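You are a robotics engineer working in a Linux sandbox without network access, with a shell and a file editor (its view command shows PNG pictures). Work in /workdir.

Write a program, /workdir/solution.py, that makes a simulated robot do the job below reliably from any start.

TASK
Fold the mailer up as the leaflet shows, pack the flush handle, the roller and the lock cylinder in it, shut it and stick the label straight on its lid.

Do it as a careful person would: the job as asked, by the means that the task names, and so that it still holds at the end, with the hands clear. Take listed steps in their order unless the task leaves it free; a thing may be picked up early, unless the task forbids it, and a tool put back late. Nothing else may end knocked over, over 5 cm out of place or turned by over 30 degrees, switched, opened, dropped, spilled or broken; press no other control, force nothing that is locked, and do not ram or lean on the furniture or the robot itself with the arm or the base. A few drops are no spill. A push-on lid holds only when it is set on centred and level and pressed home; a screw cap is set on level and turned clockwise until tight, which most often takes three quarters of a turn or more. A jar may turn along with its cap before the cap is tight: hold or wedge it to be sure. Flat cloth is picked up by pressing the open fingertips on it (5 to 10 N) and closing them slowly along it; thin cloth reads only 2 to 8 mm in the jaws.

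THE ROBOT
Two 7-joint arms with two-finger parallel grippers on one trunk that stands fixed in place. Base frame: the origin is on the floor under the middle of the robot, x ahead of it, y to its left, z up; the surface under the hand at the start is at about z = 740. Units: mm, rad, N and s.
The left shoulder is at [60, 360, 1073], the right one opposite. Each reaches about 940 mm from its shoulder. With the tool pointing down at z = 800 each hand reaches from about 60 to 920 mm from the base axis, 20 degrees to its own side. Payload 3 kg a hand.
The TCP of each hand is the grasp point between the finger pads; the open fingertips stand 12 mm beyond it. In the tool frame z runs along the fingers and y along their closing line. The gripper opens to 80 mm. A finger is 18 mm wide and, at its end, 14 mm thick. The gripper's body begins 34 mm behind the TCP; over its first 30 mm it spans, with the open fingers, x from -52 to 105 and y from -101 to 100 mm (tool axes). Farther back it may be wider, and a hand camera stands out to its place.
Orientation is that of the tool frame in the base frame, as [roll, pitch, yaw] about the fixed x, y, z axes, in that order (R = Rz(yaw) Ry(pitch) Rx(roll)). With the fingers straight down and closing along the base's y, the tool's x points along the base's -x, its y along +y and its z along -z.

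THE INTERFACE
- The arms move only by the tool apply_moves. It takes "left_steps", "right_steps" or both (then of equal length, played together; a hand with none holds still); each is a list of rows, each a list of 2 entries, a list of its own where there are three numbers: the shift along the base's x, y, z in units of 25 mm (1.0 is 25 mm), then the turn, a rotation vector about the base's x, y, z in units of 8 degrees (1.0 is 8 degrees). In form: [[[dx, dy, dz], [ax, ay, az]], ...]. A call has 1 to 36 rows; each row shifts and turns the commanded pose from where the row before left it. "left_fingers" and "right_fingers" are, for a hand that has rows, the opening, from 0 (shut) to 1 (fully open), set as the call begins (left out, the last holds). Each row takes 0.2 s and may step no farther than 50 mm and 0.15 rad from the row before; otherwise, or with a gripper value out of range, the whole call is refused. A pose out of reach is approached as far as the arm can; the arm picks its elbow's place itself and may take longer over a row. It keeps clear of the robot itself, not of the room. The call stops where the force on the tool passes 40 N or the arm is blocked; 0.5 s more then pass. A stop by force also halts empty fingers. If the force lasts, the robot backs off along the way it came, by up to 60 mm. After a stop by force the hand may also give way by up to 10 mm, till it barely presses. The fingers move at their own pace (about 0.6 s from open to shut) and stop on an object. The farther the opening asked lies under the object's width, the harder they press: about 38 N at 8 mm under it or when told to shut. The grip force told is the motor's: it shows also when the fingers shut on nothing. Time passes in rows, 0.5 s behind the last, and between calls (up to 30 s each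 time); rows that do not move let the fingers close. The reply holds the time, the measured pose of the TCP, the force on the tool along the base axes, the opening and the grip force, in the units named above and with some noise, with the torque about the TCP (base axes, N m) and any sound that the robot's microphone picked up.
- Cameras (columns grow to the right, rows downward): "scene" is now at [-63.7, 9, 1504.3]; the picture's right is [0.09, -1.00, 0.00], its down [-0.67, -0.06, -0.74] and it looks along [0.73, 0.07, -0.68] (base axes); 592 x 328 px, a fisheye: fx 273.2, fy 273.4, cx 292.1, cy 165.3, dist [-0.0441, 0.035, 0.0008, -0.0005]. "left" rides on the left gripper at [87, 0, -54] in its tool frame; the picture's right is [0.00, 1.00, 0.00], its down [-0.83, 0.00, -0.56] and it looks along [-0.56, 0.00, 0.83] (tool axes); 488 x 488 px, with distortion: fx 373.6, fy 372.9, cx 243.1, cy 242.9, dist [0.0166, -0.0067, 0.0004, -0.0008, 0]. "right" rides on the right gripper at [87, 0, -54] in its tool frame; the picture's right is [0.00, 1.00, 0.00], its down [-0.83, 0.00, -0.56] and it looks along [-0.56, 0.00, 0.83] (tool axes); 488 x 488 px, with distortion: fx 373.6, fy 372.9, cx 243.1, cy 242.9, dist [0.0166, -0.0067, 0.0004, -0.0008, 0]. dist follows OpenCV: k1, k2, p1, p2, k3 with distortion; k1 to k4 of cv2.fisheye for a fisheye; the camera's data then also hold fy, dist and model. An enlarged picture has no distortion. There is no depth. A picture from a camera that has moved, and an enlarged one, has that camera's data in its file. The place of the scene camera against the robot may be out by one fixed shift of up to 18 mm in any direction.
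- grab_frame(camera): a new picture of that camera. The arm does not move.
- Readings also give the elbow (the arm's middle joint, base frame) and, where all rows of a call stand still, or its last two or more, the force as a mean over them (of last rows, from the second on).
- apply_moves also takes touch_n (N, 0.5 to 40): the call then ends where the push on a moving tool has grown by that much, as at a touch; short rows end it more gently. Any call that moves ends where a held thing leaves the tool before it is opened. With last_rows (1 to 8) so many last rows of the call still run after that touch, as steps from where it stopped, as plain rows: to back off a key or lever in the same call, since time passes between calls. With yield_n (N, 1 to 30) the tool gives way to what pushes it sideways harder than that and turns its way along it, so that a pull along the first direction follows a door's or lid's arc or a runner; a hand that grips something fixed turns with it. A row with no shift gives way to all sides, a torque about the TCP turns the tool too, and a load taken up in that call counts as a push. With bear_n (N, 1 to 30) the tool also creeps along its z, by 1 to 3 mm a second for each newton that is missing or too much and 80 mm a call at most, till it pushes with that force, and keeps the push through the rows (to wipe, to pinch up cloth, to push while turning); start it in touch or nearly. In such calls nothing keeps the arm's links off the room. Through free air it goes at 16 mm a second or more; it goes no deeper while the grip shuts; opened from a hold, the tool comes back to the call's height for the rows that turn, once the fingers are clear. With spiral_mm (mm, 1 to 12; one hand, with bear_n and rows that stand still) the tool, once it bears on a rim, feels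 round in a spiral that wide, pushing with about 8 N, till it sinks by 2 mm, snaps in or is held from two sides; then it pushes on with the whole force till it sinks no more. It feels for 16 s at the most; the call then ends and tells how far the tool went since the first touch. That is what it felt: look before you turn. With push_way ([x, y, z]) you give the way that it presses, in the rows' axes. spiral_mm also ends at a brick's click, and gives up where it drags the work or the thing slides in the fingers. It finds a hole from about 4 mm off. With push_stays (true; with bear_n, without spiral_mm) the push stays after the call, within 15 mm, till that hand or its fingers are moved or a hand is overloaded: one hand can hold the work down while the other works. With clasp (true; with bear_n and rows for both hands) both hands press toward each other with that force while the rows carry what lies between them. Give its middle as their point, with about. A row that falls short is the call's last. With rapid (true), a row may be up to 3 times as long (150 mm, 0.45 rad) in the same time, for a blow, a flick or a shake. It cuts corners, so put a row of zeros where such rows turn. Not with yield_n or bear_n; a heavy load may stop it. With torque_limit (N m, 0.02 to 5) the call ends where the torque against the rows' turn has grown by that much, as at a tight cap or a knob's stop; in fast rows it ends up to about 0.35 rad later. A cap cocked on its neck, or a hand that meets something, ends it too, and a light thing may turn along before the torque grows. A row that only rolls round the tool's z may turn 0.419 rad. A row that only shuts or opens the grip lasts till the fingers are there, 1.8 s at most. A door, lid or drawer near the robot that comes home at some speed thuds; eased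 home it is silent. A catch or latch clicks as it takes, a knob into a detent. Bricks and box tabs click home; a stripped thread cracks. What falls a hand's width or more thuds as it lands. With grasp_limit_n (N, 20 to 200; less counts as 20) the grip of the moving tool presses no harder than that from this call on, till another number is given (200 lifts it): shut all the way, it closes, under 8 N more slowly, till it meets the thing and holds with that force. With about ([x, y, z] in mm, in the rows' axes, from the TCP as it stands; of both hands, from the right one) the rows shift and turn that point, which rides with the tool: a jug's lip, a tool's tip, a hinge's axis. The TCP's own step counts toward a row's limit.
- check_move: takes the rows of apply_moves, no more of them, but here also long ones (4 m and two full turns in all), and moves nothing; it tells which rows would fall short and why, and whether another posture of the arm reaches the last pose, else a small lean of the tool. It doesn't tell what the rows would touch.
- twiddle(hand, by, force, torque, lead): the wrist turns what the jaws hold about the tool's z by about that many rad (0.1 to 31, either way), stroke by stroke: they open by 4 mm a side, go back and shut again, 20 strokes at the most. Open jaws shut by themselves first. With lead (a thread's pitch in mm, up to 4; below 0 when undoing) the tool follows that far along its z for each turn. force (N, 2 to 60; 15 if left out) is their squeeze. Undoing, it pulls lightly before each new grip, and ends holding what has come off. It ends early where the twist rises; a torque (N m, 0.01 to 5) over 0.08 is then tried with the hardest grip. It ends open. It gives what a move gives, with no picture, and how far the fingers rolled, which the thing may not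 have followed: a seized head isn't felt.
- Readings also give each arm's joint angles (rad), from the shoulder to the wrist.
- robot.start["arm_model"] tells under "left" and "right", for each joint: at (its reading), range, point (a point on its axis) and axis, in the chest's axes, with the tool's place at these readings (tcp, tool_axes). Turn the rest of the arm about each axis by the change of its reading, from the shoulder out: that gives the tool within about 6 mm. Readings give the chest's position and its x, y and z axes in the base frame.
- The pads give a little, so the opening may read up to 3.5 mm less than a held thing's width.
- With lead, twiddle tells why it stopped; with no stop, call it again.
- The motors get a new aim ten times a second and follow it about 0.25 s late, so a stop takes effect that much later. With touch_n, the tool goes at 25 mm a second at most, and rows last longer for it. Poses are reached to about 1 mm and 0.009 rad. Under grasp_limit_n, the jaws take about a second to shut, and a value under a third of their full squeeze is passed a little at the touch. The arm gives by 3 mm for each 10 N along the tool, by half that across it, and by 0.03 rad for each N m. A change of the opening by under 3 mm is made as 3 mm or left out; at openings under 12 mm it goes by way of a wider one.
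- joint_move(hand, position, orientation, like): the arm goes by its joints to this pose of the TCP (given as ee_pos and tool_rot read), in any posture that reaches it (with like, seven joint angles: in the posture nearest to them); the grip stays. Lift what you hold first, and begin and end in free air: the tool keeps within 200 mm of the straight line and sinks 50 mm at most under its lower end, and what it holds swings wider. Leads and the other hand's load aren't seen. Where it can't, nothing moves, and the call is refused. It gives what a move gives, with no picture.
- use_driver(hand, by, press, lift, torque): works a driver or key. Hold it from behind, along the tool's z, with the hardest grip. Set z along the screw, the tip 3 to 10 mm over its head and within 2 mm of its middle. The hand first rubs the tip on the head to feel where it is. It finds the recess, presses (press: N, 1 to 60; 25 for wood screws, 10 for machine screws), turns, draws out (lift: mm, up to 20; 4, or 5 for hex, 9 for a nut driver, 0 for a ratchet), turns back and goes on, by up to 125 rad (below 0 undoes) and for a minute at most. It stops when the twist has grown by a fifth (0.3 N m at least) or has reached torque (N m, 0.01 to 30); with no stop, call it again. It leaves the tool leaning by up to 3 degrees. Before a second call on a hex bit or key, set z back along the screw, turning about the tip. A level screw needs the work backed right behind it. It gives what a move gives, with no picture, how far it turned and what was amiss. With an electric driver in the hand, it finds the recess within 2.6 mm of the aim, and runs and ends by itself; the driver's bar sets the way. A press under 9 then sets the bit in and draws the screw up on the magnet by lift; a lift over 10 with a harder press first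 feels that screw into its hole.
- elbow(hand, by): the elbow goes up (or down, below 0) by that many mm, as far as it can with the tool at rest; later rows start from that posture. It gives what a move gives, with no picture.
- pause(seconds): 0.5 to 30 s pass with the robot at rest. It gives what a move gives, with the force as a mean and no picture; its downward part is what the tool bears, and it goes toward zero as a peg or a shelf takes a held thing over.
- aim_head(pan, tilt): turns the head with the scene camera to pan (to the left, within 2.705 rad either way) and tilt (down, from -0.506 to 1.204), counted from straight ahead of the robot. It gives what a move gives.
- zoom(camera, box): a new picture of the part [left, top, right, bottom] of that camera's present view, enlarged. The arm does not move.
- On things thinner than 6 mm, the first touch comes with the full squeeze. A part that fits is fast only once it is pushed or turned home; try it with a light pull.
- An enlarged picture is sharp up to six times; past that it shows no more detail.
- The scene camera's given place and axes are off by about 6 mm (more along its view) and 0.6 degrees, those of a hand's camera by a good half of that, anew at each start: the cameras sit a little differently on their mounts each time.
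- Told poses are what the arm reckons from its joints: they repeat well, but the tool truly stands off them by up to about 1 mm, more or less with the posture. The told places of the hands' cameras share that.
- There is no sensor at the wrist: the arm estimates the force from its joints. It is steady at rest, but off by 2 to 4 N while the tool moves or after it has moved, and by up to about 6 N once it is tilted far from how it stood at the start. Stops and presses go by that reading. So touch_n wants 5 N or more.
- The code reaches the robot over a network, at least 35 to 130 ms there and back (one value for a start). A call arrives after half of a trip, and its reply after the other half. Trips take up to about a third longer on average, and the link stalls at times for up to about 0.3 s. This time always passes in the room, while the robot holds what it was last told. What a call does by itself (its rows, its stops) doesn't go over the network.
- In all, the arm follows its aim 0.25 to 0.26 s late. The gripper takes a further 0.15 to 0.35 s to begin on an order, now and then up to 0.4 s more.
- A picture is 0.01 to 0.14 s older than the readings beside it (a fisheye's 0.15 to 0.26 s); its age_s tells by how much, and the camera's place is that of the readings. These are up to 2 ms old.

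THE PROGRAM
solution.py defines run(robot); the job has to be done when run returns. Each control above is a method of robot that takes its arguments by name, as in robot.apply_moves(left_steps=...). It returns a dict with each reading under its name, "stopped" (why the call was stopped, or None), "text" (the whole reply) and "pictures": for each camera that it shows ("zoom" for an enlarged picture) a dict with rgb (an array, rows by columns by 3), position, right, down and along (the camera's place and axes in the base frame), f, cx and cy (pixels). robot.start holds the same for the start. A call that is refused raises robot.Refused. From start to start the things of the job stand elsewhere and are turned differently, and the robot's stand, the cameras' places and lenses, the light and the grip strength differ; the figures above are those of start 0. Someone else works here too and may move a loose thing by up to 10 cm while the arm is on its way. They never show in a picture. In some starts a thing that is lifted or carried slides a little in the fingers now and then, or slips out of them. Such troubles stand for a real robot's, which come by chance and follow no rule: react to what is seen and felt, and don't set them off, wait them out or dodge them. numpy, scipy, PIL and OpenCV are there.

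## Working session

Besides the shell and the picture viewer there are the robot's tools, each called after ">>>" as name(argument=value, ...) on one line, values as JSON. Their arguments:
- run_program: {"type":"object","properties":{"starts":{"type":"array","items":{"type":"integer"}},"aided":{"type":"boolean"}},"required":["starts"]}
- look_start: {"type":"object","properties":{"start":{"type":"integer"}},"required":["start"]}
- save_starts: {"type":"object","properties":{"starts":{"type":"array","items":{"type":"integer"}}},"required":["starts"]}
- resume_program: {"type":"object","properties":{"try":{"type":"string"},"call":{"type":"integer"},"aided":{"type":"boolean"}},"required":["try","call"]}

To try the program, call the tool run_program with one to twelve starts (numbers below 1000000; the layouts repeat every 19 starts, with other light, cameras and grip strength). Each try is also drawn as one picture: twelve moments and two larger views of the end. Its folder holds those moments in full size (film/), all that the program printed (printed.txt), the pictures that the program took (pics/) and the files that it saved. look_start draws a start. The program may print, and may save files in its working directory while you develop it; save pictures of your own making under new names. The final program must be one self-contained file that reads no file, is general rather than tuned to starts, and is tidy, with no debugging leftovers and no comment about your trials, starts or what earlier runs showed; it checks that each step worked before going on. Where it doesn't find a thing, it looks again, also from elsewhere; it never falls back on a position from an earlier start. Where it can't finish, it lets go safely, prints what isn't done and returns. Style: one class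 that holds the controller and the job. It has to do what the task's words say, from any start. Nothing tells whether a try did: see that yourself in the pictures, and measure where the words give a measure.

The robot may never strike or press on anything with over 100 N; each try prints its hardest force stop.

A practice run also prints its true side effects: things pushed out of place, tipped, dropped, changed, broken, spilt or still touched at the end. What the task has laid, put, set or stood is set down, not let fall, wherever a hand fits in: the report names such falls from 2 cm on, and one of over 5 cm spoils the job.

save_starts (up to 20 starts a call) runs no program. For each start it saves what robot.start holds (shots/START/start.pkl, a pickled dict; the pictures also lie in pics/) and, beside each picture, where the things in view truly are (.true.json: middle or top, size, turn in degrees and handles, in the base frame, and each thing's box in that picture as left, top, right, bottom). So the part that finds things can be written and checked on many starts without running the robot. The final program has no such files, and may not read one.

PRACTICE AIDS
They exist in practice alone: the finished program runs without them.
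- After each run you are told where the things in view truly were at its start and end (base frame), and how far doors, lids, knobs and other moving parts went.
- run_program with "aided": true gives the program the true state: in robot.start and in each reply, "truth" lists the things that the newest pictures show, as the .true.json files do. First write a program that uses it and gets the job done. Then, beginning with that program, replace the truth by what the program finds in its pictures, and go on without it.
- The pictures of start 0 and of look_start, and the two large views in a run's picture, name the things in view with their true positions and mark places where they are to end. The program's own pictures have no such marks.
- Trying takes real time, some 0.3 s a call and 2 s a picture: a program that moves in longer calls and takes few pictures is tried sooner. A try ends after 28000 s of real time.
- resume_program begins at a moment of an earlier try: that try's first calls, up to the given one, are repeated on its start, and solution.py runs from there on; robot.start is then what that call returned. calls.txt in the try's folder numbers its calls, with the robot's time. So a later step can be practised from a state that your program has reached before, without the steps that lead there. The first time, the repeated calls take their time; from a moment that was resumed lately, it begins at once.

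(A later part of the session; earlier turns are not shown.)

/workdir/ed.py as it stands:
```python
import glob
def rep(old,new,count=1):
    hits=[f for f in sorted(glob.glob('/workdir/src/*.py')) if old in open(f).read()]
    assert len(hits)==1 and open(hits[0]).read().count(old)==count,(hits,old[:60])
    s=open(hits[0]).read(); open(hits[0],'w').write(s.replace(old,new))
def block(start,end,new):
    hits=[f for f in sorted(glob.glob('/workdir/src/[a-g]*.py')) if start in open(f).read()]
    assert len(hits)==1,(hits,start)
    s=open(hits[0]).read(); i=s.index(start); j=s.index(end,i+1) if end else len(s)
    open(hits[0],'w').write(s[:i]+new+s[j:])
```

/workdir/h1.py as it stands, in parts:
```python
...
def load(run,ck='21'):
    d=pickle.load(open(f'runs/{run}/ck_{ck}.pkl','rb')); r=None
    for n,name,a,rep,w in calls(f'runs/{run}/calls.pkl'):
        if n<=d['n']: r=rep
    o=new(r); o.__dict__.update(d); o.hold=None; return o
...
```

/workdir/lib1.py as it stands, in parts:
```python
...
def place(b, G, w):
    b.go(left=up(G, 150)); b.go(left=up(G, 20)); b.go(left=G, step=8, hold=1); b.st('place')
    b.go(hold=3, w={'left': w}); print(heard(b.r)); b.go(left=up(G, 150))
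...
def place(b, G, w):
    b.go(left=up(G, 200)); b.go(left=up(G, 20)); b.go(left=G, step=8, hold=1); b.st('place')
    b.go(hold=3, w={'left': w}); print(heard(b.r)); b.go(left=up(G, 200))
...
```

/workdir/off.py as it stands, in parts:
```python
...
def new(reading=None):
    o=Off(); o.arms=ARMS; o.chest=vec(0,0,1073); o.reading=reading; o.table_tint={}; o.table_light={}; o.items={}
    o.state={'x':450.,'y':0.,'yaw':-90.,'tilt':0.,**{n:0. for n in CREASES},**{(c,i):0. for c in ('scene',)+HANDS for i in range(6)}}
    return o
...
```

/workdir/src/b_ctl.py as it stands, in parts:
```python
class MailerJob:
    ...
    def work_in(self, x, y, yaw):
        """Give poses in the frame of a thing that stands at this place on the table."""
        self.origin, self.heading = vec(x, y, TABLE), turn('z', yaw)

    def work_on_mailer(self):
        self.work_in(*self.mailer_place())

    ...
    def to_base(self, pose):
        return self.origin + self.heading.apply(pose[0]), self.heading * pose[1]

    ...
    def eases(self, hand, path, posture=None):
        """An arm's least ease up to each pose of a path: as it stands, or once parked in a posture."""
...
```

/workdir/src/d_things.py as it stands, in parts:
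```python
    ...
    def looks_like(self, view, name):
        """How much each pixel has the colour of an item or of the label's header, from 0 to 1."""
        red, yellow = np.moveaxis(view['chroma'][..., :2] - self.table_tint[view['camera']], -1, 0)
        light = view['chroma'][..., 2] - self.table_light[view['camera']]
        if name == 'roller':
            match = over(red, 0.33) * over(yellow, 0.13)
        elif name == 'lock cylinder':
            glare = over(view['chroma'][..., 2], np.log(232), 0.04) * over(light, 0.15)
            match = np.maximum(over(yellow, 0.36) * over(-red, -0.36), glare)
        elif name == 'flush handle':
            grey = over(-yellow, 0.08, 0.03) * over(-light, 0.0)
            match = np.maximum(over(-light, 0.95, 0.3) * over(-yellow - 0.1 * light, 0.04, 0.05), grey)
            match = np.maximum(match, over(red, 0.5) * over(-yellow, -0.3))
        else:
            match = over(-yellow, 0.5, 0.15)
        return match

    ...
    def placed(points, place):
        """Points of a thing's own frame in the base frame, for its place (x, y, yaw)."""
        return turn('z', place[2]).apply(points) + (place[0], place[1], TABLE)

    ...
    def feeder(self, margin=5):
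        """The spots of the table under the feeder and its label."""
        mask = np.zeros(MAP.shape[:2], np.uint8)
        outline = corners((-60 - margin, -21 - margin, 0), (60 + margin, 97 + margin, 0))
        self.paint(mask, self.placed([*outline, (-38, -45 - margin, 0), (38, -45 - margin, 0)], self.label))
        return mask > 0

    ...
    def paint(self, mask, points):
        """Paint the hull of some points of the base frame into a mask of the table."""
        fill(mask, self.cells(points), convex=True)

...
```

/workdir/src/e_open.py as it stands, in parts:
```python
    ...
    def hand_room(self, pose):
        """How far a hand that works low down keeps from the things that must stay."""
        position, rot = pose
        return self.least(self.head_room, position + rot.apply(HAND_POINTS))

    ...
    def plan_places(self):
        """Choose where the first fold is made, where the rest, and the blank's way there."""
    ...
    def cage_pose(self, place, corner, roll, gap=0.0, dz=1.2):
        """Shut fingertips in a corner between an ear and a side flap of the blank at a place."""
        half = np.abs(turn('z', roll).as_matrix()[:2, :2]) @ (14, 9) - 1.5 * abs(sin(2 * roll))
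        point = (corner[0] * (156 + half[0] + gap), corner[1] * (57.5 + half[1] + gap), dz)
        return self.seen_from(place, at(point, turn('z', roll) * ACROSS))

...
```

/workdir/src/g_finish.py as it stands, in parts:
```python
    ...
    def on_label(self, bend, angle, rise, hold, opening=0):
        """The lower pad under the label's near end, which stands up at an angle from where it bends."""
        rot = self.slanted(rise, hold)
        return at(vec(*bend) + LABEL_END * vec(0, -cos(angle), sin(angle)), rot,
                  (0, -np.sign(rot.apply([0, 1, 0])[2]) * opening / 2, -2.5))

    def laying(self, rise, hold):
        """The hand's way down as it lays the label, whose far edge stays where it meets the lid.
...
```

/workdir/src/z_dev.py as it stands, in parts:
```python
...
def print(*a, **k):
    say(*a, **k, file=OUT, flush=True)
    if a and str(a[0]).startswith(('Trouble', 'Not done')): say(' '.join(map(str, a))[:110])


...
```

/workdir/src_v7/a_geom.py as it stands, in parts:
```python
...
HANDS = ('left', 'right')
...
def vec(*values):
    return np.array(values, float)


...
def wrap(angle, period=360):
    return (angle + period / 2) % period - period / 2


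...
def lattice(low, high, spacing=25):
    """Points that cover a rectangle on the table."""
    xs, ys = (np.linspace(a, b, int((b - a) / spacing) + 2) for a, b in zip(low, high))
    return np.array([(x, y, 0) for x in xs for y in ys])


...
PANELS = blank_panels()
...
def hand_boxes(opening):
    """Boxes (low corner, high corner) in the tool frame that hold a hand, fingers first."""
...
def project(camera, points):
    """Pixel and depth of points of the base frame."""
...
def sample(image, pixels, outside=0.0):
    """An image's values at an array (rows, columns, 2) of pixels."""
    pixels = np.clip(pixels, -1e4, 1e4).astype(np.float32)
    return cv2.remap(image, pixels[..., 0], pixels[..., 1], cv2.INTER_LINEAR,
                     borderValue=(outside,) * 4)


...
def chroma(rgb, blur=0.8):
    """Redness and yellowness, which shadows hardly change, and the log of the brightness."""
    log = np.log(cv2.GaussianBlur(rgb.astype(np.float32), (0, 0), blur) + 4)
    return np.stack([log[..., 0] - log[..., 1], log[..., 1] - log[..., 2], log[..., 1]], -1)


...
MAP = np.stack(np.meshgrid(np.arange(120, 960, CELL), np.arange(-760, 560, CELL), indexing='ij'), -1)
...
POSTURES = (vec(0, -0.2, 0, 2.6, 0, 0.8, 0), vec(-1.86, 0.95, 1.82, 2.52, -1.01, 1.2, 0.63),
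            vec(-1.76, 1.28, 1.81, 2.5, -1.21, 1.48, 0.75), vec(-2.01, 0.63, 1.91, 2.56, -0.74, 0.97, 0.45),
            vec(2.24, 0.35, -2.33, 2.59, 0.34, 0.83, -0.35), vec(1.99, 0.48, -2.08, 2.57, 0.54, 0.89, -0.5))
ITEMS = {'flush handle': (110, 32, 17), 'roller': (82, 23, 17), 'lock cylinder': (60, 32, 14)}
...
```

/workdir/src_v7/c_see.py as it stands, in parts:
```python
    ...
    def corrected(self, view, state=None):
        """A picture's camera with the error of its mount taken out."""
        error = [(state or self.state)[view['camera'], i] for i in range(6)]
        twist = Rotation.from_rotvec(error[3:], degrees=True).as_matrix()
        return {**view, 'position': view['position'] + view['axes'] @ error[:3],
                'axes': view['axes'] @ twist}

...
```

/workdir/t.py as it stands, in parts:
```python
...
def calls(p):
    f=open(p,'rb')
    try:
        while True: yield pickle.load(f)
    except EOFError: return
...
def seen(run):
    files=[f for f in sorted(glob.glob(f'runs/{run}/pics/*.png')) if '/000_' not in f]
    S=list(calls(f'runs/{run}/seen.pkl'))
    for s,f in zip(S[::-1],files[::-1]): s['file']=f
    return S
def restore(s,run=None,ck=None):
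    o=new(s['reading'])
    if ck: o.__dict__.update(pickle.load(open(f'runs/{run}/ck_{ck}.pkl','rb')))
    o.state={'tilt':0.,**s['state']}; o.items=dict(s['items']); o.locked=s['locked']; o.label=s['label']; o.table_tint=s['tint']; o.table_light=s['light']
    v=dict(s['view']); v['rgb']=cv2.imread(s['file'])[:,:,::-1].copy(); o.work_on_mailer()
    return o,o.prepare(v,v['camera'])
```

View /workdir/v.png

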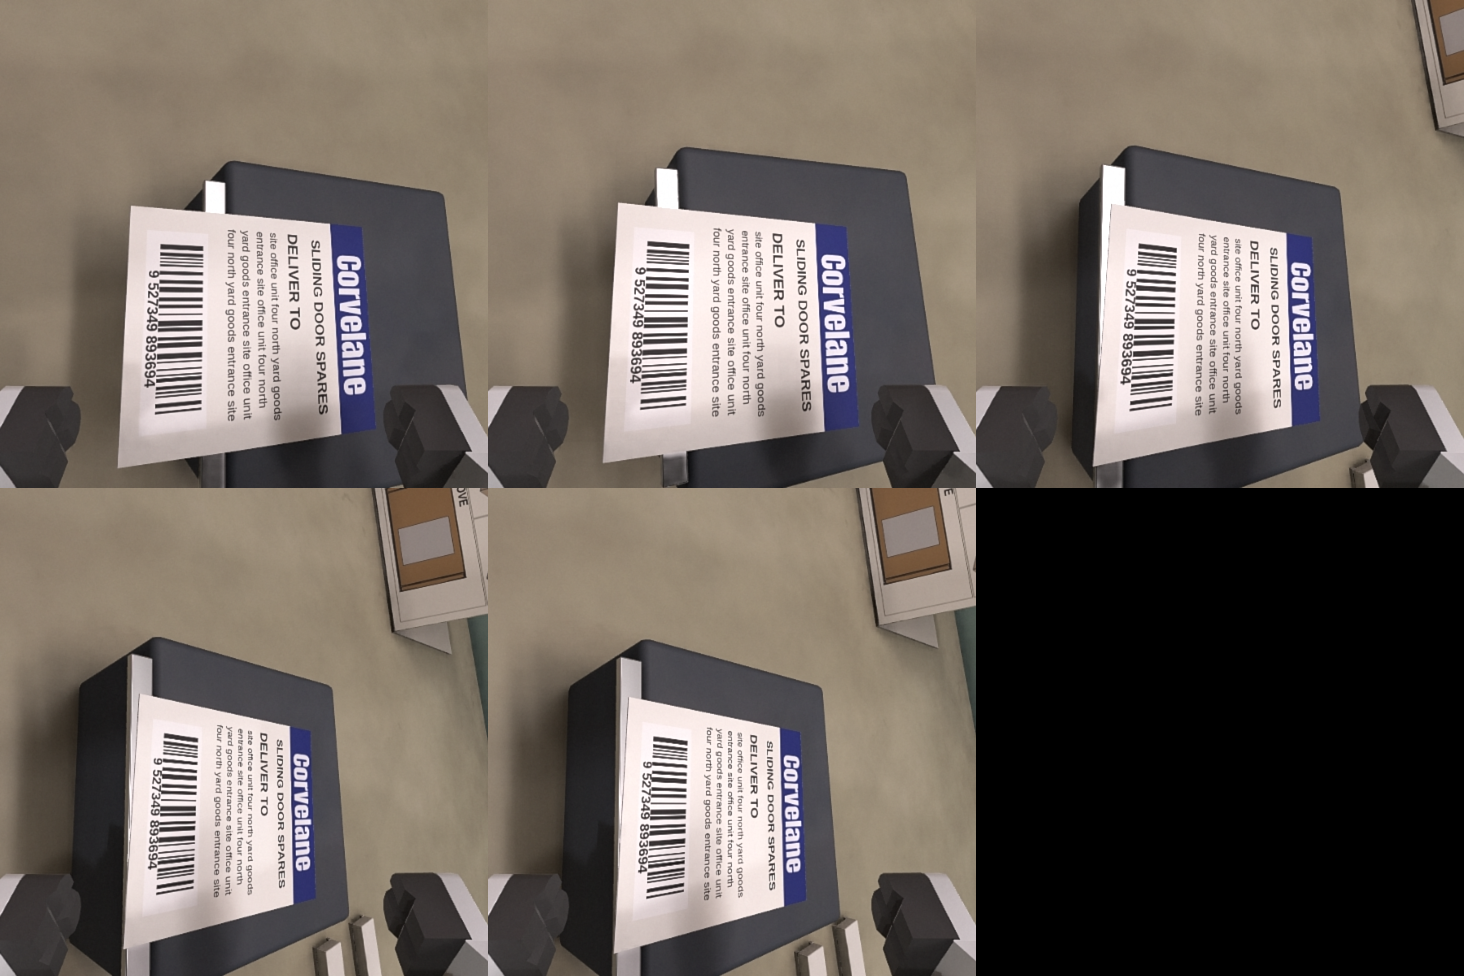

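```bash
cd /workdir && cat > h8.py <<'EOF'
from t import *
o=new(); o.work_in(0,0,0)
def pts(opening,boxes):
    out=[]
    for lo,hi in boxes:
        g=np.stack(np.meshgrid(*[np.linspace(a,b,9) for a,b in zip(lo,hi)]),-1).reshape(-1,3); out.append(g)
    return np.concatenate(out)
def clear(P,lo,hi):
    d=np.maximum(np.maximum(vec(*lo)-P,P-vec(*hi)),-99); return d.max(1).min()
for hold in ((25,-1),(45,-1),(50,-1),(53,-1),(56,-1)):
    B=pts(0,hand_boxes(0)[4:]); r=[]
    for p,R in o.laying(64,hold)[3:]: r.append(clear(p+R.apply(B),(-110,-58,0),(110,58,62)))
    F=pts(0,hand_boxes(0)[:4]); f=[clear(p+R.apply(F),(-110,-58,0),(110,58,62)) for p,R in o.laying(64,hold)[3:]]
    q=[]
    for rise in (48,58):
        p,R=o.on_label((0,-19,65),0,rise,hold,80)
        q+= [clear(p+R.apply(B),(-60,-21,0),(60,97,75)),(p+R.apply(B))[:,2].min(),clear(p+R.apply(pts(80,hand_boxes(80)[:4])),(-60,-21,0),(60,97,75))]
    print(hold,np.round(r),np.round(f),np.round(q))
EOF
python3 h8.py; python3 - <<'EOF'
from t import *
S=seen('110_start3800'); print([(s['view']['n'],s['where'][:20]) for s in S if s['view']['camera']=='left'][:14])
EOF
```

```text
(25, -1) [46. 40. 37. 20. 34.] [40. 26. 17. -2.  6.] [18. 38. 16. 16. 49. 18.]
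(45, -1) [34. 31. 23.  4. 14.] [40. 26. 17. -2.  6.] [ 4. 29. 16.  3. 38. 18.]
(50, -1) [31. 27. 18. -1.  9.] [40. 26. 17. -2.  7.] [ 2. 27. 17. -0. 36. 18.]
(53, -1) [30. 24. 15. -4.  7.] [40. 26. 18. -2.  7.] [-0. 25. 17. -3. 34. 18.]
(56, -1) [27. 21. 12. -7.  4.] [41. 27. 18. -2.  7.] [-2. 23. 17. -3. 32. 18.]
[(6, 'picture:2128 < view_'), (9, 'picture:2128 < view_'), (28, 'picture:2128 < locat'), (30, 'picture:2128 < locat'), (39, 'picture:2128 < locat'), (44, 'picture:2128 < locat'), (46, 'picture:2128 < locat'), (55, 'picture:2128 < locat'), (60, 'picture:2128 < locat'), (65, 'picture:2128 < locat'), (70, 'picture:2128 < locat'), (75, 'picture:2128 < locat'), (80, 'picture:2128 < locat'), (85, 'picture:2128 < locat')]
```

```bash
cd /workdir; cat > h7.py <<'EOF'
from t import *
run='110_start3800'
S=[s for s in seen(run) if 'locat' in s['where'][:22] and s['view']['camera']=='left']
ims=[]
for s in S:
    if s['view']['n'] in (60,107,109,154,515):
        o,v=restore(s,run,'02'); im=o.looks_like(v,'roller')
        print(s['view']['n'],s['items'].get('roller'),s['tint'],s['light'])
        ims.append(np.vstack([v['rgb'][:,:,::-1],np.dstack([np.uint8(im*255)]*2+[np.uint8(v['hidden'])*120+np.uint8(im*135)])]))
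cv2.imwrite('v.png',cv2.resize(np.hstack(ims[:5]),None,fx=.7,fy=.7))
EOF
python3 h7.py
```

```text
60 [311.71 230.    57.92] {'scene': array([0.08, 0.14], dtype=float32), 'left': array([0.08, 0.13], dtype=float32), 'right': array([0.1 , 0.14], dtype=float32)} {'scene': np.float32(5.098881), 'left': np.float32(5.3274875), 'right': np.float32(5.0712833)}
107 [311.7  230.02  57.88] {'scene': array([0.08, 0.14], dtype=float32), 'left': array([0.08, 0.13], dtype=float32), 'right': array([0.1 , 0.14], dtype=float32)} {'scene': np.float32(5.098881), 'left': np.float32(5.3274875), 'right': np.float32(5.0712833)}
109 [310.65 234.12  58.79] {'scene': array([0.08, 0.14], dtype=float32), 'left': array([0.08, 0.13], dtype=float32), 'right': array([0.1 , 0.14], dtype=float32)} {'scene': np.float32(5.098881), 'left': np.float32(5.3274875), 'right': np.float32(5.0712833)}
154 [728. 295.  90.] {'scene': array([0.08, 0.14], dtype=float32), 'left': array([0.08, 0.13], dtype=float32), 'right': array([0.1 , 0.14], dtype=float32)} {'scene': np.float32(5.098881), 'left': np.float32(5.3274875), 'right': np.float32(5.0712833)}
515 [730.56 291.42  81.88] {'scene': array([0.08, 0.14], dtype=float32), 'left': array([0.08, 0.13], dtype=float32), 'right': array([0.1 , 0.14], dtype=float32)} {'scene': np.float32(5.098881), 'left': np.float32(5.3274875), 'right': np.float32(5.0712833)}
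```

View /workdir/v.png

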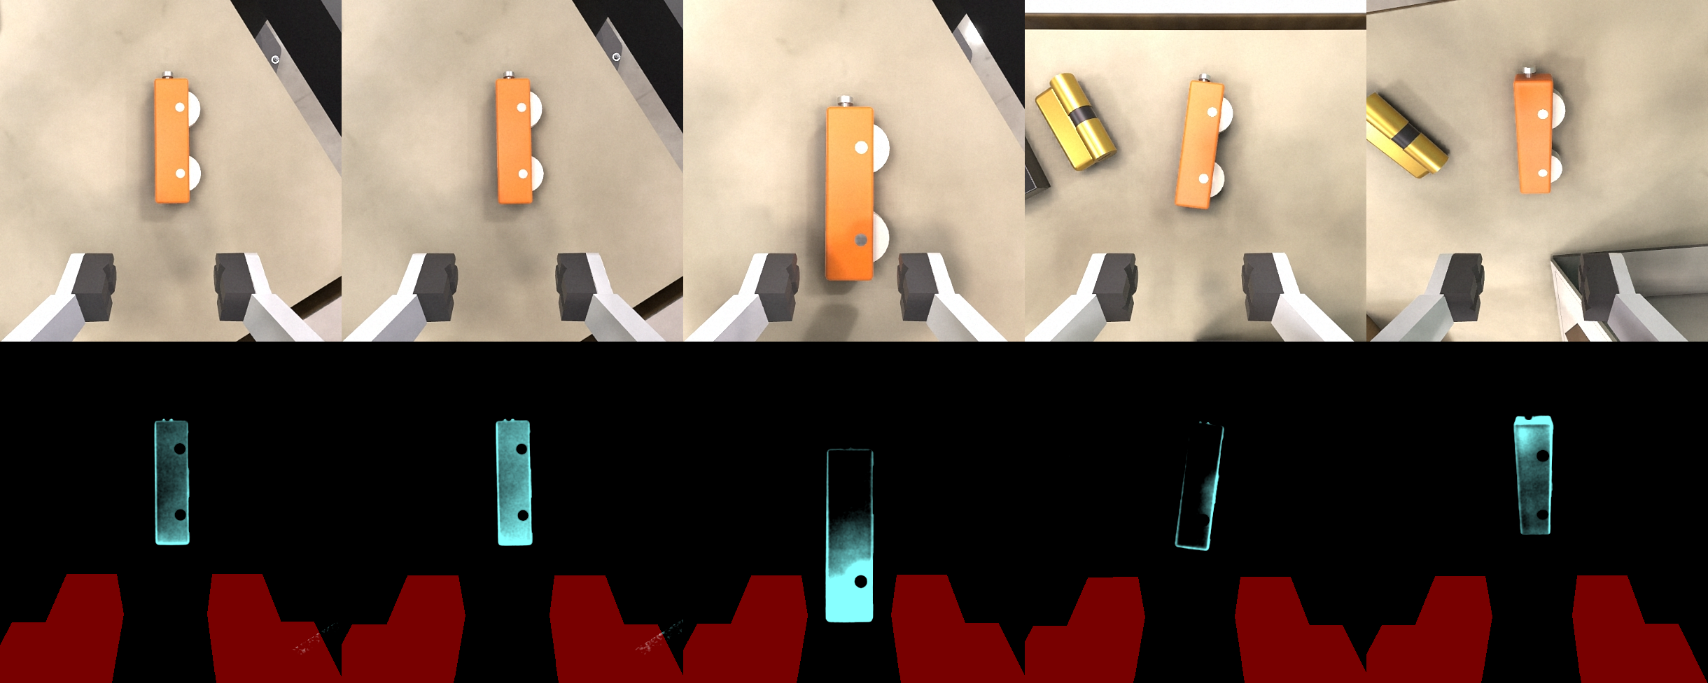

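```bash
cd /workdir && cat > h9.py <<'EOF'
from t import *
for run in sorted(glob.glob('runs/109_start*')+glob.glob('runs/110_start*')):
    run=run[5:]; out={}
    for s in seen(run):
        if s['view']['camera']!='left' or 'locat' not in s['where'][:22]: continue
        rgb=cv2.imread(s['file'])[:,:,::-1]; c=chroma(rgb); o=new(s['reading']); o.state=s['state']; v=dict(s['view']); cam=o.corrected(v)
        for name in ('roller','lock cylinder'):
            t=s['truth'].get(name)
            if not t or t['tilt']>5 or name not in s['items']: continue
            p=s['items'][name]
            if np.linalg.norm(p[:2]-t['centre'][:2])>12: continue
            L,W,H=ITEMS[name]
            P=o.placed(lattice((-L*.35,-W*.2),(L*.35,W*.2),2)+(0,0,H-2),p); px,d=project(cam,P)
            if px.min()<0 or px.max()>487: continue
            a=sample(c,px[None])[0]; r=sample(rgb.astype(np.float32),px[None])[0]
            out.setdefault(name,[]).append(np.column_stack([a[:,:2]-s['tint']['left'],r[:,0]]))
    line=run[4:]
    for name,a in out.items():
        a=np.concatenate(a); cl=a[:,2]>246
        line+=' | %s clip %.2f'%(name[:4],cl.mean())
        if cl.sum()>20: line+=' red%s yel%s'%(np.percentile(a[cl,0],[2,50,98]).round(2),np.percentile(a[cl,1],[2,50,98]).round(2))
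        if (~cl).sum()>20: line+=' un:red%s'%(np.percentile(a[~cl,0],[10,50,90]).round(2))
    print(line)
EOF
python3 h9.py
```

```text
start3000 | roll clip 0.54 red[0.09 0.48 0.59] yel[-0.01  0.64  0.78] un:red[0.49 0.57 0.62]
start3001 | roll clip 0.18 red[-0.06  0.48  0.52] yel[-0.11  0.6   0.71] un:red[0.02 0.57 0.63]
start3002 | roll clip 0.00 un:red[-0.01  0.57  0.61]
start3004 | roll clip 0.10 red[0.48 0.54 0.57] yel[0.44 0.55 0.65] un:red[0.35 0.56 0.59]
start3005 | roll clip 0.16 red[-0.    0.5   0.58] yel[-0.12  0.57  0.74] un:red[0.5  0.55 0.61]
start3006 | roll clip 0.01 un:red[0.46 0.51 0.55]
start3007 | roll clip 0.00 un:red[0.09 0.58 0.62]
start3009 | roll clip 0.43 red[0.18 0.56 0.6 ] yel[0.09 0.52 0.68] un:red[0.22 0.58 0.61]
start3011 | roll clip 0.00 un:red[0.5  0.58 0.63]
start3012 | roll clip 0.11 red[-0.08  0.39  0.56] yel[-0.14  0.31  0.6 ] un:red[0.5  0.57 0.6 ]
start3014 | roll clip 0.00 un:red[0.51 0.55 0.6 ]
start3016 | roll clip 0.00 un:red[0.52 0.58 0.63]
start3800 | roll clip 0.95 red[0.11 0.28 0.49] yel[0.25 0.38 0.69] un:red[-0.05  0.13  0.57]
start3801 | roll clip 0.00 un:red[-0.07  0.49  0.57]
start3803 | roll clip 0.05 red[-0.1   0.53  0.55] yel[-0.16  0.42  0.46] un:red[0.49 0.57 0.6 ]
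start3804 | roll clip 0.00 un:red[0.51 0.56 0.6 ]
start3806 | roll clip 0.31 red[0.32 0.43 0.54] yel[0.4  0.5  0.67] un:red[-0.05  0.43  0.58]
start3807 | roll clip 0.00 un:red[0.53 0.59 0.62]
start3808 | roll clip 0.00 un:red[0.56 0.59 0.63]
start3810 | roll clip 0.00 un:red[0.52 0.59 0.62]
start3811 | roll clip 0.00 un:red[0.36 0.56 0.62]
start3813 | roll clip 0.20 red[-0.01  0.47  0.5 ] yel[-0.1   0.37  0.44] un:red[0.52 0.57 0.61]
start3815 | roll clip 0.01 un:red[0.53 0.56 0.59]
start3816 | roll clip 0.27 red[0.02 0.52 0.55] yel[-0.09  0.54  0.62] un:red[-0.03  0.54  0.59]
```

```bash
cd /workdir && sed -i "s/or t\['tilt'\]>5 //" h9.py && python3 h9.py | sed 's/| roll[^|]*//' ; ls *.py | tr '\n' ' '; cat g3.py | head -40
```

```text
start3000 | lock clip 0.18 red[-0.1   0.08  0.15] yel[0.02 0.57 0.61] un:red[0.06 0.16 0.19]
start3001 | lock clip 0.21 red[-0.1  -0.07  0.14] yel[-0.01  0.39  0.6 ] un:red[0.07 0.16 0.24] 
start3002 | lock clip 0.03 red[-0.08  0.04  0.17] yel[0.18 0.43 0.51] un:red[-0.07  0.15  0.2 ] 
start3004 | lock clip 0.02 red[-0.01  0.09  0.13] yel[0.33 0.49 0.57] un:red[-0.03  0.15  0.19]
start3005 | lock clip 0.06 red[-0.07 -0.03  0.07] yel[0.1  0.2  0.47] un:red[-0.03  0.14  0.18] 
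start3006 | lock clip 0.00 un:red[-0.    0.12  0.22] 
start3007 | lock clip 0.00 un:red[0.04 0.18 0.23]
start3009 | lock clip 0.05 red[-0.13 -0.05  0.08] yel[-0.06  0.34  0.57] un:red[0.02 0.15 0.17]
start3011 | lock clip 0.01 un:red[0.06 0.15 0.21]
start3012 | lock clip 0.06 red[-0.08 -0.03  0.12] yel[0.13 0.36 0.6 ] un:red[-0.01  0.14  0.18] 
start3014 | lock clip 0.01 un:red[0.05 0.16 0.2 ]
start3016 | lock clip 0.01 un:red[-0.06  0.13  0.18]
start3800 | lock clip 0.40 red[-0.08 -0.04  0.13] yel[-0.04  0.5   0.61] un:red[-0.03  0.12  0.17] 
start3801 | lock clip 0.00 un:red[-0.06  0.09  0.18] 
start3803 | lock clip 0.16 red[-0.14 -0.07  0.1 ] yel[-0.03  0.34  0.57] un:red[-0.01  0.14  0.18] 
start3804 | lock clip 0.02 red[-0.02 -0.01  0.08] yel[0.35 0.43 0.5 ] un:red[0.06 0.14 0.19] 
start3806 | lock clip 0.09 red[-0.06 -0.06  0.09] yel[-0.07  0.24  0.57] un:red[0.03 0.11 0.18]
start3807 | lock clip 0.08 red[-0.06  0.02  0.1 ] yel[0.09 0.41 0.58] un:red[0.04 0.14 0.2 ]
start3808 | lock clip 0.00 un:red[0.02 0.15 0.19] 
start3810 | lock clip 0.02 red[-0.06 -0.01  0.05] yel[0.28 0.36 0.47] un:red[-0.    0.15  0.18] 
start3811 | lock clip 0.03 red[0.01 0.03 0.07] yel[0.32 0.4  0.48] un:red[0.07 0.15 0.21] 
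start3813 | lock clip 0.16 red[-0.07  0.05  0.12] yel[0.16 0.52 0.6 ] un:red[0.06 0.15 0.22] 
start3815 | lock clip 0.17 red[-0.1   0.04  0.09] yel[0.09 0.49 0.55] un:red[0.05 0.12 0.17]
start3816 | lock clip 0.02 un:red[0.05 0.13 0.17]
b1.py b10.py b11.py b2.py b3.py b4.py b5.py b6.py b7.py b8.py b9.py build.py c1.py c2.py c3.py c4.py c5.py crop.py d1.py dev.py e1.py e2.py e3.py e4.py e5.py ed.py exp.py f1.py f2.py f3.py g1.py g2.py g3.py g4.py h1.py h2.py h3.py h4.py h5.py h6.py h7.py h8.py h9.py ik.py lib0.py lib1.py lk.py mock.py model.py mont.py off.py opt1.py p1.py p2.py p3.py p4.py p5.py p6.py solution.py t.py t1.py t2.py t3.py t4.py t5.py t6.py t7.py # label regression on saved pictures
from t import *
import time
for run in sys.argv[1:]:
  run=run.replace('runs/','')
  for s in seen(run):
    w=s['where']
    if not ('seek_label' in w or 'label_on_lid' in w or w.startswith('picture') and 'peel_label' in w.split('<')[1] or 'put_label_on' in w.split('<')[2:3]): continue
    if s['view']['n']>35 and '2489' in run: break
    o,v=restore(s); T=s['truth'].get('label'); lid='label_on_lid' in w
    t0=time.time()
    if lid:
        m=np.zeros(MAP.shape[:2],np.uint8); o.paint(m,o.placed(corners((-80,-40,0),(80,40,0)),o.mailer_place())); r=o.find_label(v,60.5,m)
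        if T and T['centre'][2]>805: T=None
    else: r=o.find_label(v,75.)
    e=None if r is None else 'FALSE' if T is None else np.r_[r[:2]-T['centre'][:2],wrap(r[2]-T['yaw'])].round(1)
    bad=(r is None and T) or (r is not None and (T is None or np.abs(e).max()>3.5))
    print('BAD' if bad else 'ok ',run,s['view']['n'],v['camera'],'lid' if lid else '',e,getattr(o,'dbg',''),'%.1fs'%(time.time()-t0))
```

```bash
cd /workdir && python3 - <<'EOF'
from ed import *
rep("""        light = view['chroma'][..., 2] - self.table_light[view['camera']]
        if name == 'roller':""","""        red = red + 0.16 * (view['rgb'][..., 0] > 245)  # where the red is clipped, it is redder than it seems
        light = view['chroma'][..., 2] - self.table_light[view['camera']]
        if name == 'roller':""")
EOF
cat > i1.py <<'EOF'
from h1 import *
run=sys.argv[1]; o=load(run,sys.argv[2]); o.tried=[]
if len(sys.argv)>3: o.state.update(zip(('x','y','yaw'),map(float,sys.argv[3:6])))
o.work_on_mailer()
way,work=o.plan_places(); print(way[0],way[-1],work,len(way))
for corner in itertools.product((-1, 1), repeat=2):
    line = np.degrees(np.arctan2(70 * corner[1], 168 * corner[0]))
    places = list(itertools.takewhile(lambda place: abs(wrap(place[2] + line - 90)) < 73, way))
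    if not places: continue
    for hand, own in zip(HANDS, (corner, (-corner[0], -corner[1]))):
        for roll in range(0,360,45):
            path=[o.cage_pose(p,own,roll) for p in places]
            rooms=np.array([o.hand_room(o.to_base(p)) for p in path])
            e=np.array([o.eases(hand,path,p) for p in POSTURES])
            print(corner,hand,roll,o.to_base(path[0])[0].round(),rooms.round()[[0,1,-1]],e[:,-1].round(2))
im=np.zeros(MAP.shape[:2]+(3,),np.uint8); im[o.head_room>0]=(90,90,90); im[o.feeder()]=(0,0,200)
for p,c in ((way[0],(0,120,0)),):
    for n in PANELS:
        m=np.zeros(MAP.shape[:2],np.uint8); o.paint(m,o.placed([(x,y,0) for x,y in PANELS[n][3]],p)); im[m>0]=c
cv2.imwrite('v.png',cv2.resize(im[::-1,::-1],None,fx=3,fy=3,interpolation=0))
EOF
python3 i1.py 110_start3816 100
```

```text
[ 334.65 -154.51 -103.24] [ 398.  -50. -110.] [398. -20. -90.] 10
(-1, -1) left 0 [309.  26. 753.] [188. 173.  82.] [0.64 0.96 0.93 0.25 0.32 0.61]
(-1, -1) left 45 [303.  28. 753.] [189. 174.  80.] [ 0.6  -2.66 -3.19  0.28  0.52  0.42]
(-1, -1) left 90 [303.  22. 753.] [243. 228. 126.] [-6.21 -8.44 -9.81 -0.45  0.57  0.29]
(-1, -1) left 135 [303.  28. 753.] [211. 196. 113.] [ 0.72  0.84  0.84  0.85 -4.58 -4.29]
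(-1, -1) left 180 [309.  26. 753.] [188. 173.  82.] [ 0.72  0.9   0.9   0.94 -4.29 -3.97]
(-1, -1) left 225 [303.  28. 753.] [189. 174.  80.] [ 0.68  0.8   0.8   0.87 -4.3   0.18]
(-1, -1) left 270 [303.  22. 753.] [184. 169.  79.] [ 0.66  0.89  0.88  0.8  -4.25  0.37]
(-1, -1) left 315 [303.  28. 753.] [187. 172.  76.] [0.63 0.87 0.86 0.53 0.16 0.59]
(-1, -1) right 0 [ 360. -335.  753.] [ 1. 12. 88.] [ 0.35  0.09  0.08  0.1  -2.27  0.27]
(-1, -1) right 45 [ 366. -337.  753.] [-8.  6. 79.] [ 0.37  0.15  0.14  0.12 -2.48 -1.61]
(-1, -1) right 90 [ 366. -332.  753.] [ 4. 11. 90.] [ 0.37  0.16  0.15  0.15 -2.67 -2.09]
(-1, -1) right 135 [ 366. -337.  753.] [-15.  -5.  70.] [ 0.35  0.15  0.14  0.15 -2.97 -2.38]
(-1, -1) right 180 [ 360. -335.  753.] [ 1. 12. 88.] [ 0.33  0.08  0.07  0.09 -3.38 -2.78]
(-1, -1) right 225 [ 366. -337.  753.] [-8.  6. 79.] [-3.6   0.14  0.14  0.15 -3.38 -2.85]
(-1, -1) right 270 [ 366. -332.  753.] [ 25.  36. 112.] [ -3.04 -10.07  -9.78  -2.04  -7.68   0.6 ]
(-1, -1) right 315 [ 366. -337.  753.] [ 28.  45. 129.] [ 0.36 -3.53 -3.03 -1.93 -1.97  0.36]
(-1, 1) left 0 [438.  -4. 753.] [202. 195. 127.] [ 1.    1.    1.    0.63 -2.62  0.48]
(-1, 1) left 45 [444.  -5. 753.] [169. 156. 100.] [ 1.   -0.01 -0.63  0.55 -3.49  0.34]
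(-1, 1) left 90 [442. -10. 753.] [146. 139.  95.] [-2.08 -6.17 -7.19 -5.28  0.44  0.21]
(-1, 1) left 135 [444.  -5. 753.] [152. 146. 105.] [ 1.    1.    1.    1.   -1.45 -0.49]
(-1, 1) left 180 [438.  -4. 753.] [140. 133.  94.] [ 1.    1.    1.    1.   -1.68 -0.4 ]
(-1, 1) left 225 [444.  -5. 753.] [154. 155. 100.] [ 1.    1.    1.    1.   -1.76  0.27]
(-1, 1) left 270 [442. -10. 753.] [146. 139.  95.] [ 1.    1.    1.    0.99 -2.05  0.54]
(-1, 1) left 315 [444.  -5. 753.] [152. 146. 125.] [ 1.    1.    1.    0.82 -2.25  0.61]
(-1, 1) right 0 [ 231. -305.  753.] [  9.  17. 124.] [-1.72 -1.8  -2.07 -1.96 -6.17 -6.26]
(-1, 1) right 45 [ 225. -304.  753.] [  6.  24. 129.] [-1.82 -1.97 -2.17 -1.64 -6.06 -6.26]
(-1, 1) right 90 [ 227. -299.  753.] [ 29.  24. 121.] [-1.77 -1.98 -2.12 -1.64 -6.51 -6.53]
(-1, 1) right 135 [ 225. -304.  753.] [ 14.  32. 128.] [-1.83 -2.08 -2.19 -1.85 -6.07 -6.07]
(-1, 1) right 180 [ 231. -305.  753.] [  9.  17. 124.] [-1.76 -2.04 -2.11 -1.88 -6.24 -6.17]
(-1, 1) right 225 [ 225. -304.  753.] [  6.  24. 129.] [-1.87 -2.13 -2.19 -2.02 -6.23 -6.07]
(-1, 1) right 270 [ 227. -299.  753.] [ 61.  75. 181.] [ -1.69 -14.02 -12.39  -7.45  -6.69  -0.1 ]
(-1, 1) right 315 [ 225. -304.  753.] [ 56.  69. 165.] [-1.8  -6.94 -5.49 -2.06 -6.19  0.15]
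```

View /workdir/v.png

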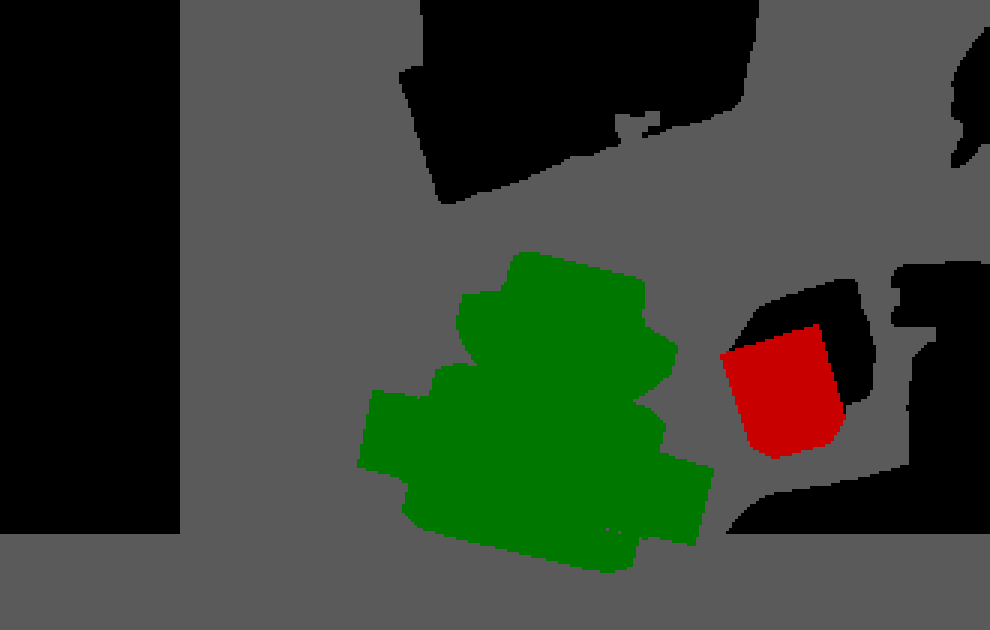

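```bash
cd /workdir && python3 - <<'EOF'
from t import *
for n,name,k,r,w in calls('runs/110_start3803/calls.pkl'):
    if n in (62,63,64,65,66,67,68,69,119,120,121,122,123,124,143,144,145,146,147,148,168,169,170,171):
        print(n,name,len(k.get('left_steps',[])),{x:round(k[x]*80) for x in k if 'fingers' in x},' | '.join('%s %s o%.1f f%.0f F%s T%s'%(h[0],np.round(r[h+'_ee_pos'],1),r[h+'_opening'],r[h+'_finger_force'],np.round(r[h+'_force']),np.round(r[h+'_torque'],1)) for h in HANDS),(r['stopped'] or '')[:30], 't%.1f'%r['time'])
    if n==67: print(r['text'][:900])
EOF
grep -h -A1 "STOP.*passed its limit.*slide_blank" runs/10[3-9]_*/log.txt runs/110_*/log.txt | grep -v STOP | grep -v '^--' | cut -c1-230; grep -c "STOP.*passed its limit.*slide_blank" runs/10[3-9]_*/log.txt runs/110_*/log.txt | grep -v ':0'
```

```text
62 apply_moves 22 {'left_fingers': 0, 'right_fingers': 0} l [409.4 103.3 813.5] o0.0 f19 F[-1.  1. -1.] T[-0.2 -0.1  0.2] | r [ 536.  -251.5  812.7] o0.0 f19 F[0. 1. 1.] T[0.  0.  0.3]  t84.9
64 apply_moves 3 {} l [409.5 104.3 760.7] o0.0 f18 F[-1. -0. -1.] T[-0.1 -0.2  0. ] | r [ 536.  -252.6  761. ] o0.0 f19 F[1. 0. 1.] T[0.  0.  0.4]  t86.1
65 apply_moves 3 {} l [409.7 104.2 752.3] o0.0 f18 F[-2.  0. -0.] T[-0.  -0.2  0. ] | r [ 535.8 -252.1  752.3] o0.0 f19 F[0. 0. 2.] T[ 0.  -0.1  0.3]  t87.3
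66 apply_moves 2 {} l [409.   99.2 752.4] o0.0 f18 F[-2.  1. -2.] T[-0.1 -0.1  0.1] | r [ 536.2 -246.5  752.4] o0.0 f19 F[-0. -0.  0.] T[ 0.1 -0.1  0.3]  t88.2
67 apply_moves 27 {} l [315.5  77.9 752.3] o8.7 f0 F[-5.  2. -2.] T[-0.1 -0.2  0.1] | r [ 627.2 -120.9  753.1] o0.0 f19 F[ 4. -0. -0.] T[-0.2  0.1  0.1] stopped in row 23 (left hand): t93.2
time: 93.2
left_ee_pos: [315.5, 77.9, 752.3]
left_tool_rot: [-3.14, -0.005, 1.379]
left_force: [-5.0, 1.6, -2.2]
left_torque: [-0.13, -0.25, 0.13]
left_opening: 8.7
left_finger_force: 0.2
left_joint angles: [-0.55, 0.913, 1.073, 2.573, -1.553, 0.773, 0.077]
left_elbow: [332.0, 442.0, 1234.9]
right_ee_pos: [627.2, -120.9, 753.1]
right_tool_rot: [3.138, -0.003, 2.979]
right_force: [3.8, -0.5, -0.3]
right_torque: [-0.21, 0.09, 0.14]
right_opening: 0.0
right_finger_force: 19.4
right_joint angles: [0.283, 0.723, 0.11, 1.918, -0.14, 0.508, 0.651]
right_elbow: [317.0, -276.1, 1256.0]
left joints allow a turn about the tool's z of: [3.665, -1.92]
right joints allow a turn about the tool's z of: [2.094, -4.887]
chest position: [0.3, 0.1, 1073.0]
chest axes: [[1.0, 0.0, -0.0002], [0.0, 1.0, -0.0002], [0.0002, 0.0002, 1.0]]
head pan, tilt: [-0.099, 0.948]
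stops so far: 1, the hardest at 40 N
stoppe
68 apply_moves 3 {} l [317.   77.  752.2] o0.0 f0 F[-1. -0.  0.] T[-0.2 -0.1  0.2] | r [ 624.4 -125.4  752.4] o0.0 f18 F[-1.  1.  1.] T[-0.1 -0.   0.2]  t94.4
69 apply_moves 4 {} l [317.7  77.  802.1] o0.0 f0 F[-2.  1. -2.] T[-0.2 -0.2  0.2] | r [ 624.5 -125.3  752.4] o0.0 f19 F[-1.  0.  1.] T[-0.1 -0.   0.2]  t95.7
120 apply_moves 3 {} l [322.1  84.5 761.7] o0.0 f20 F[-2. -0.  0.] T[ 0.1 -0.1  0.3] | r [ 627.7 -132.6  763. ] o0.0 f19 F[0. 2. 2.] T[-0.2  0.2  0.2]  t159.0
121 apply_moves 3 {} l [322.3  84.5 752.5] o0.0 f19 F[-1.  0. -1.] T[-0.1 -0.   0.3] | r [ 628.1 -132.4  753.7] o0.0 f19 F[0. 1. 1.] T[-0.2  0.1  0.3]  t160.1
122 apply_moves 2 {} l [324.8  80.4 752.5] o0.0 f19 F[-2.  0. -2.] T[-0.2 -0.2  0.1] | r [ 624.8 -127.8  754.2] o0.0 f19 F[ 0.  1. -0.] T[-0.2 -0.   0.3]  t161.1
123 apply_moves 7 {} l [306.4  57.2 752.3] o0.0 f0 F[-3.  0. -2.] T[-0.1 -0.3  0.1] | r [644.8 -78.4 754.4] o0.0 f19 F[2. 1. 0.] T[0.  0.  0.2] stopped in row 7 (left hand):  t163.0
124 apply_moves 3 {} l [306.4  57.  752.4] o0.0 f0 F[-3.  0. -2.] T[-0.2 -0.3  0.1] | r [644.9 -78.9 754.5] o0.0 f19 F[2. 1. 1.] T[ 0.  -0.   0.2]  t164.1
144 apply_moves 3 {} l [648.4  64.9 761.3] o0.0 f0 F[-4.  1. -2.] T[-0.4 -0.3  0.2] | r [303.1 -99.1 761. ] o0.0 f19 F[1. 0. 2.] T[ 0.2 -0.1  0.2]  t182.3
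145 apply_moves 3 {} l [647.3  64.3 752.6] o0.0 f0 F[-3.  1.  0.] T[-0.1 -0.5  0.2] | r [303.4 -98.2 752.6] o0.0 f19 F[0. 1. 1.] T[-0.1 -0.2  0.2]  t183.5
146 apply_moves 2 {} l [644.2  61.3 752.1] o0.0 f0 F[-1.  1. -1.] T[-0.2 -0.1  0.2] | r [306.7 -94.9 753. ] o0.0 f18 F[-0.  0.  1.] T[ 0.1 -0.2  0.2]  t184.4
147 apply_moves 36 {} l [631.5  92.  753. ] o0.0 f0 F[-1.  0. -2.] T[0.  0.  0.1] | r [ 319.1 -109.9  752.4] o0.0 f18 F[0. 2. 1.] T[-0.2 -0.   0.1] stopped in row 5 (right hand): t185.9
148 apply_moves 3 {} l [631.6  90.7 753.5] o0.0 f0 F[-2. -1. -2.] T[ 0.1 -0.   0. ] | r [ 319.2 -110.6  752.4] o0.0 f0 F[1. 2. 1.] T[-0.1  0.   0.2]  t187.1
168 apply_moves 3 {} l [634.2  95.2 753.6] o0.0 f0 F[-1. -0.  0.] T[-0.  -0.2  0.2] | r [ 322.  -118.5  753. ] o0.0 f0 F[1. 1. 2.] T[0.  0.1 0.2]  t211.2
169 apply_moves 2 {} l [630.9  90.4 753.3] o0.0 f0 F[-2.  1. -1.] T[ 0.  -0.   0.2] | r [ 325.1 -113.9  753.4] o0.0 f0 F[-0.  1.  2.] T[-0.  -0.1  0.1]  t212.2
170 apply_moves 33 {} l [431.3 202.8 753.3] o0.0 f0 F[-0.  0. -2.] T[-0.2 -0.   0.3] | r [ 573.6 -136.9  753. ] o0.0 f0 F[0. 2. 1.] T[-0.1  0.1  0.2]  t219.4
171 apply_moves 2 {} l [426.9 207.1 753.4] o0.0 f0 F[-0. -1. -4.] T[0.1 0.1 0.1] | r [ 579.1 -143.   753. ] o0.0 f0 F[-0.  2.  2.] T[-0.2 -0.1  0.3]  t220.3
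        l p[  98. -140.   12.] e[270.3 -71.3  -0.9] F[-0.  1.  0.] o0.0 q[-0.9  1.1  1.1  2.5 -1.6  0.9  1.5] | r p[-24. 207.  12.] e[-191.1  133.4   -0.8] F[-3.  2. -0.] o0.0 q[-0.7  0.9  1.   2.2 -1.3  0.7 -0.4]
        l p[ -27. -162.   14.] e[144.5 -93.7   0.9] F[ 0. -1.  0.] o0.0 q[-0.8  1.1  1.1  2.3 -1.5  0.9  0.7] | r p[ 84. 187.  14.] e[-83.  113.9   0.4] F[ 0.  0. -0.] o9.8 q[ 0.2  0.4  0.1  2.8 -0.6  0.  -3.2]
        l p[-206.  -47.   13.] e[-34.   21.4  -0.2] F[ 2.  1. -1.] o0.0 q[-1.   1.2  1.2  2.6 -1.7  1.1 -1.8] | r p[122. 119.  14.] e[-45.3  45.3   0.8] F[-1.  1.  0.] o9.9 q[ 0.4  0.4  0.   2.7 -0.1  0.1 -0.8]
        r p[129. 386.  81.] e[112.4 124.7 -31.3] F[-1. -0. -2.] o0.0 q[-0.7  0.4  0.9  2.5 -0.7  1.3 -1.5]
        l p[220.  14.  12.] e[48.3 82.5 -0.9] F[ 5.  3. -2.] o8.7 q[-0.6  0.9  1.1  2.6 -1.6  0.8  0.1] | r p[-138.  -79.   13.] e[  29.5 -152.4   -0.1] F[-3. -2. -0.] o0.0 q[ 0.3  0.7  0.1  1.9 -0.1  0.5  0.7]
        l p[181. -48.  12.] e[13.7 25.4 -0.9] F[ 3.  0. -2.] o0.0 q[-0.6  1.2  1.2  2.6 -1.7  1.  -1.2] | r p[-177.   22.   14.] e[-10.1 -52.    1.2] F[-2. -1.  0.] o0.0 q[ 0.3  0.8  0.1  1.8 -0.2  0.6  0.5]
        l p[-161. -102.   13.] e[ 10.8 -33.2  -0.2] F[ 1. -0. -2.] o0.0 q[-0.5  1.3  1.1  1.8 -1.3  1.1 -0.3] | r p[160.  86.  12.] e[-12.   17.4  -0.8] F[-0. -2.  1.] o0.0 q[ 0.6  0.4  0.   2.8 -0.5  0.  -0.6]
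runs/103_start2492/log.txt:1
runs/109_start3005/log.txt:1
runs/109_start3007/log.txt:1
runs/109_start3014/log.txt:1
runs/110_start3803/log.txt:3
```

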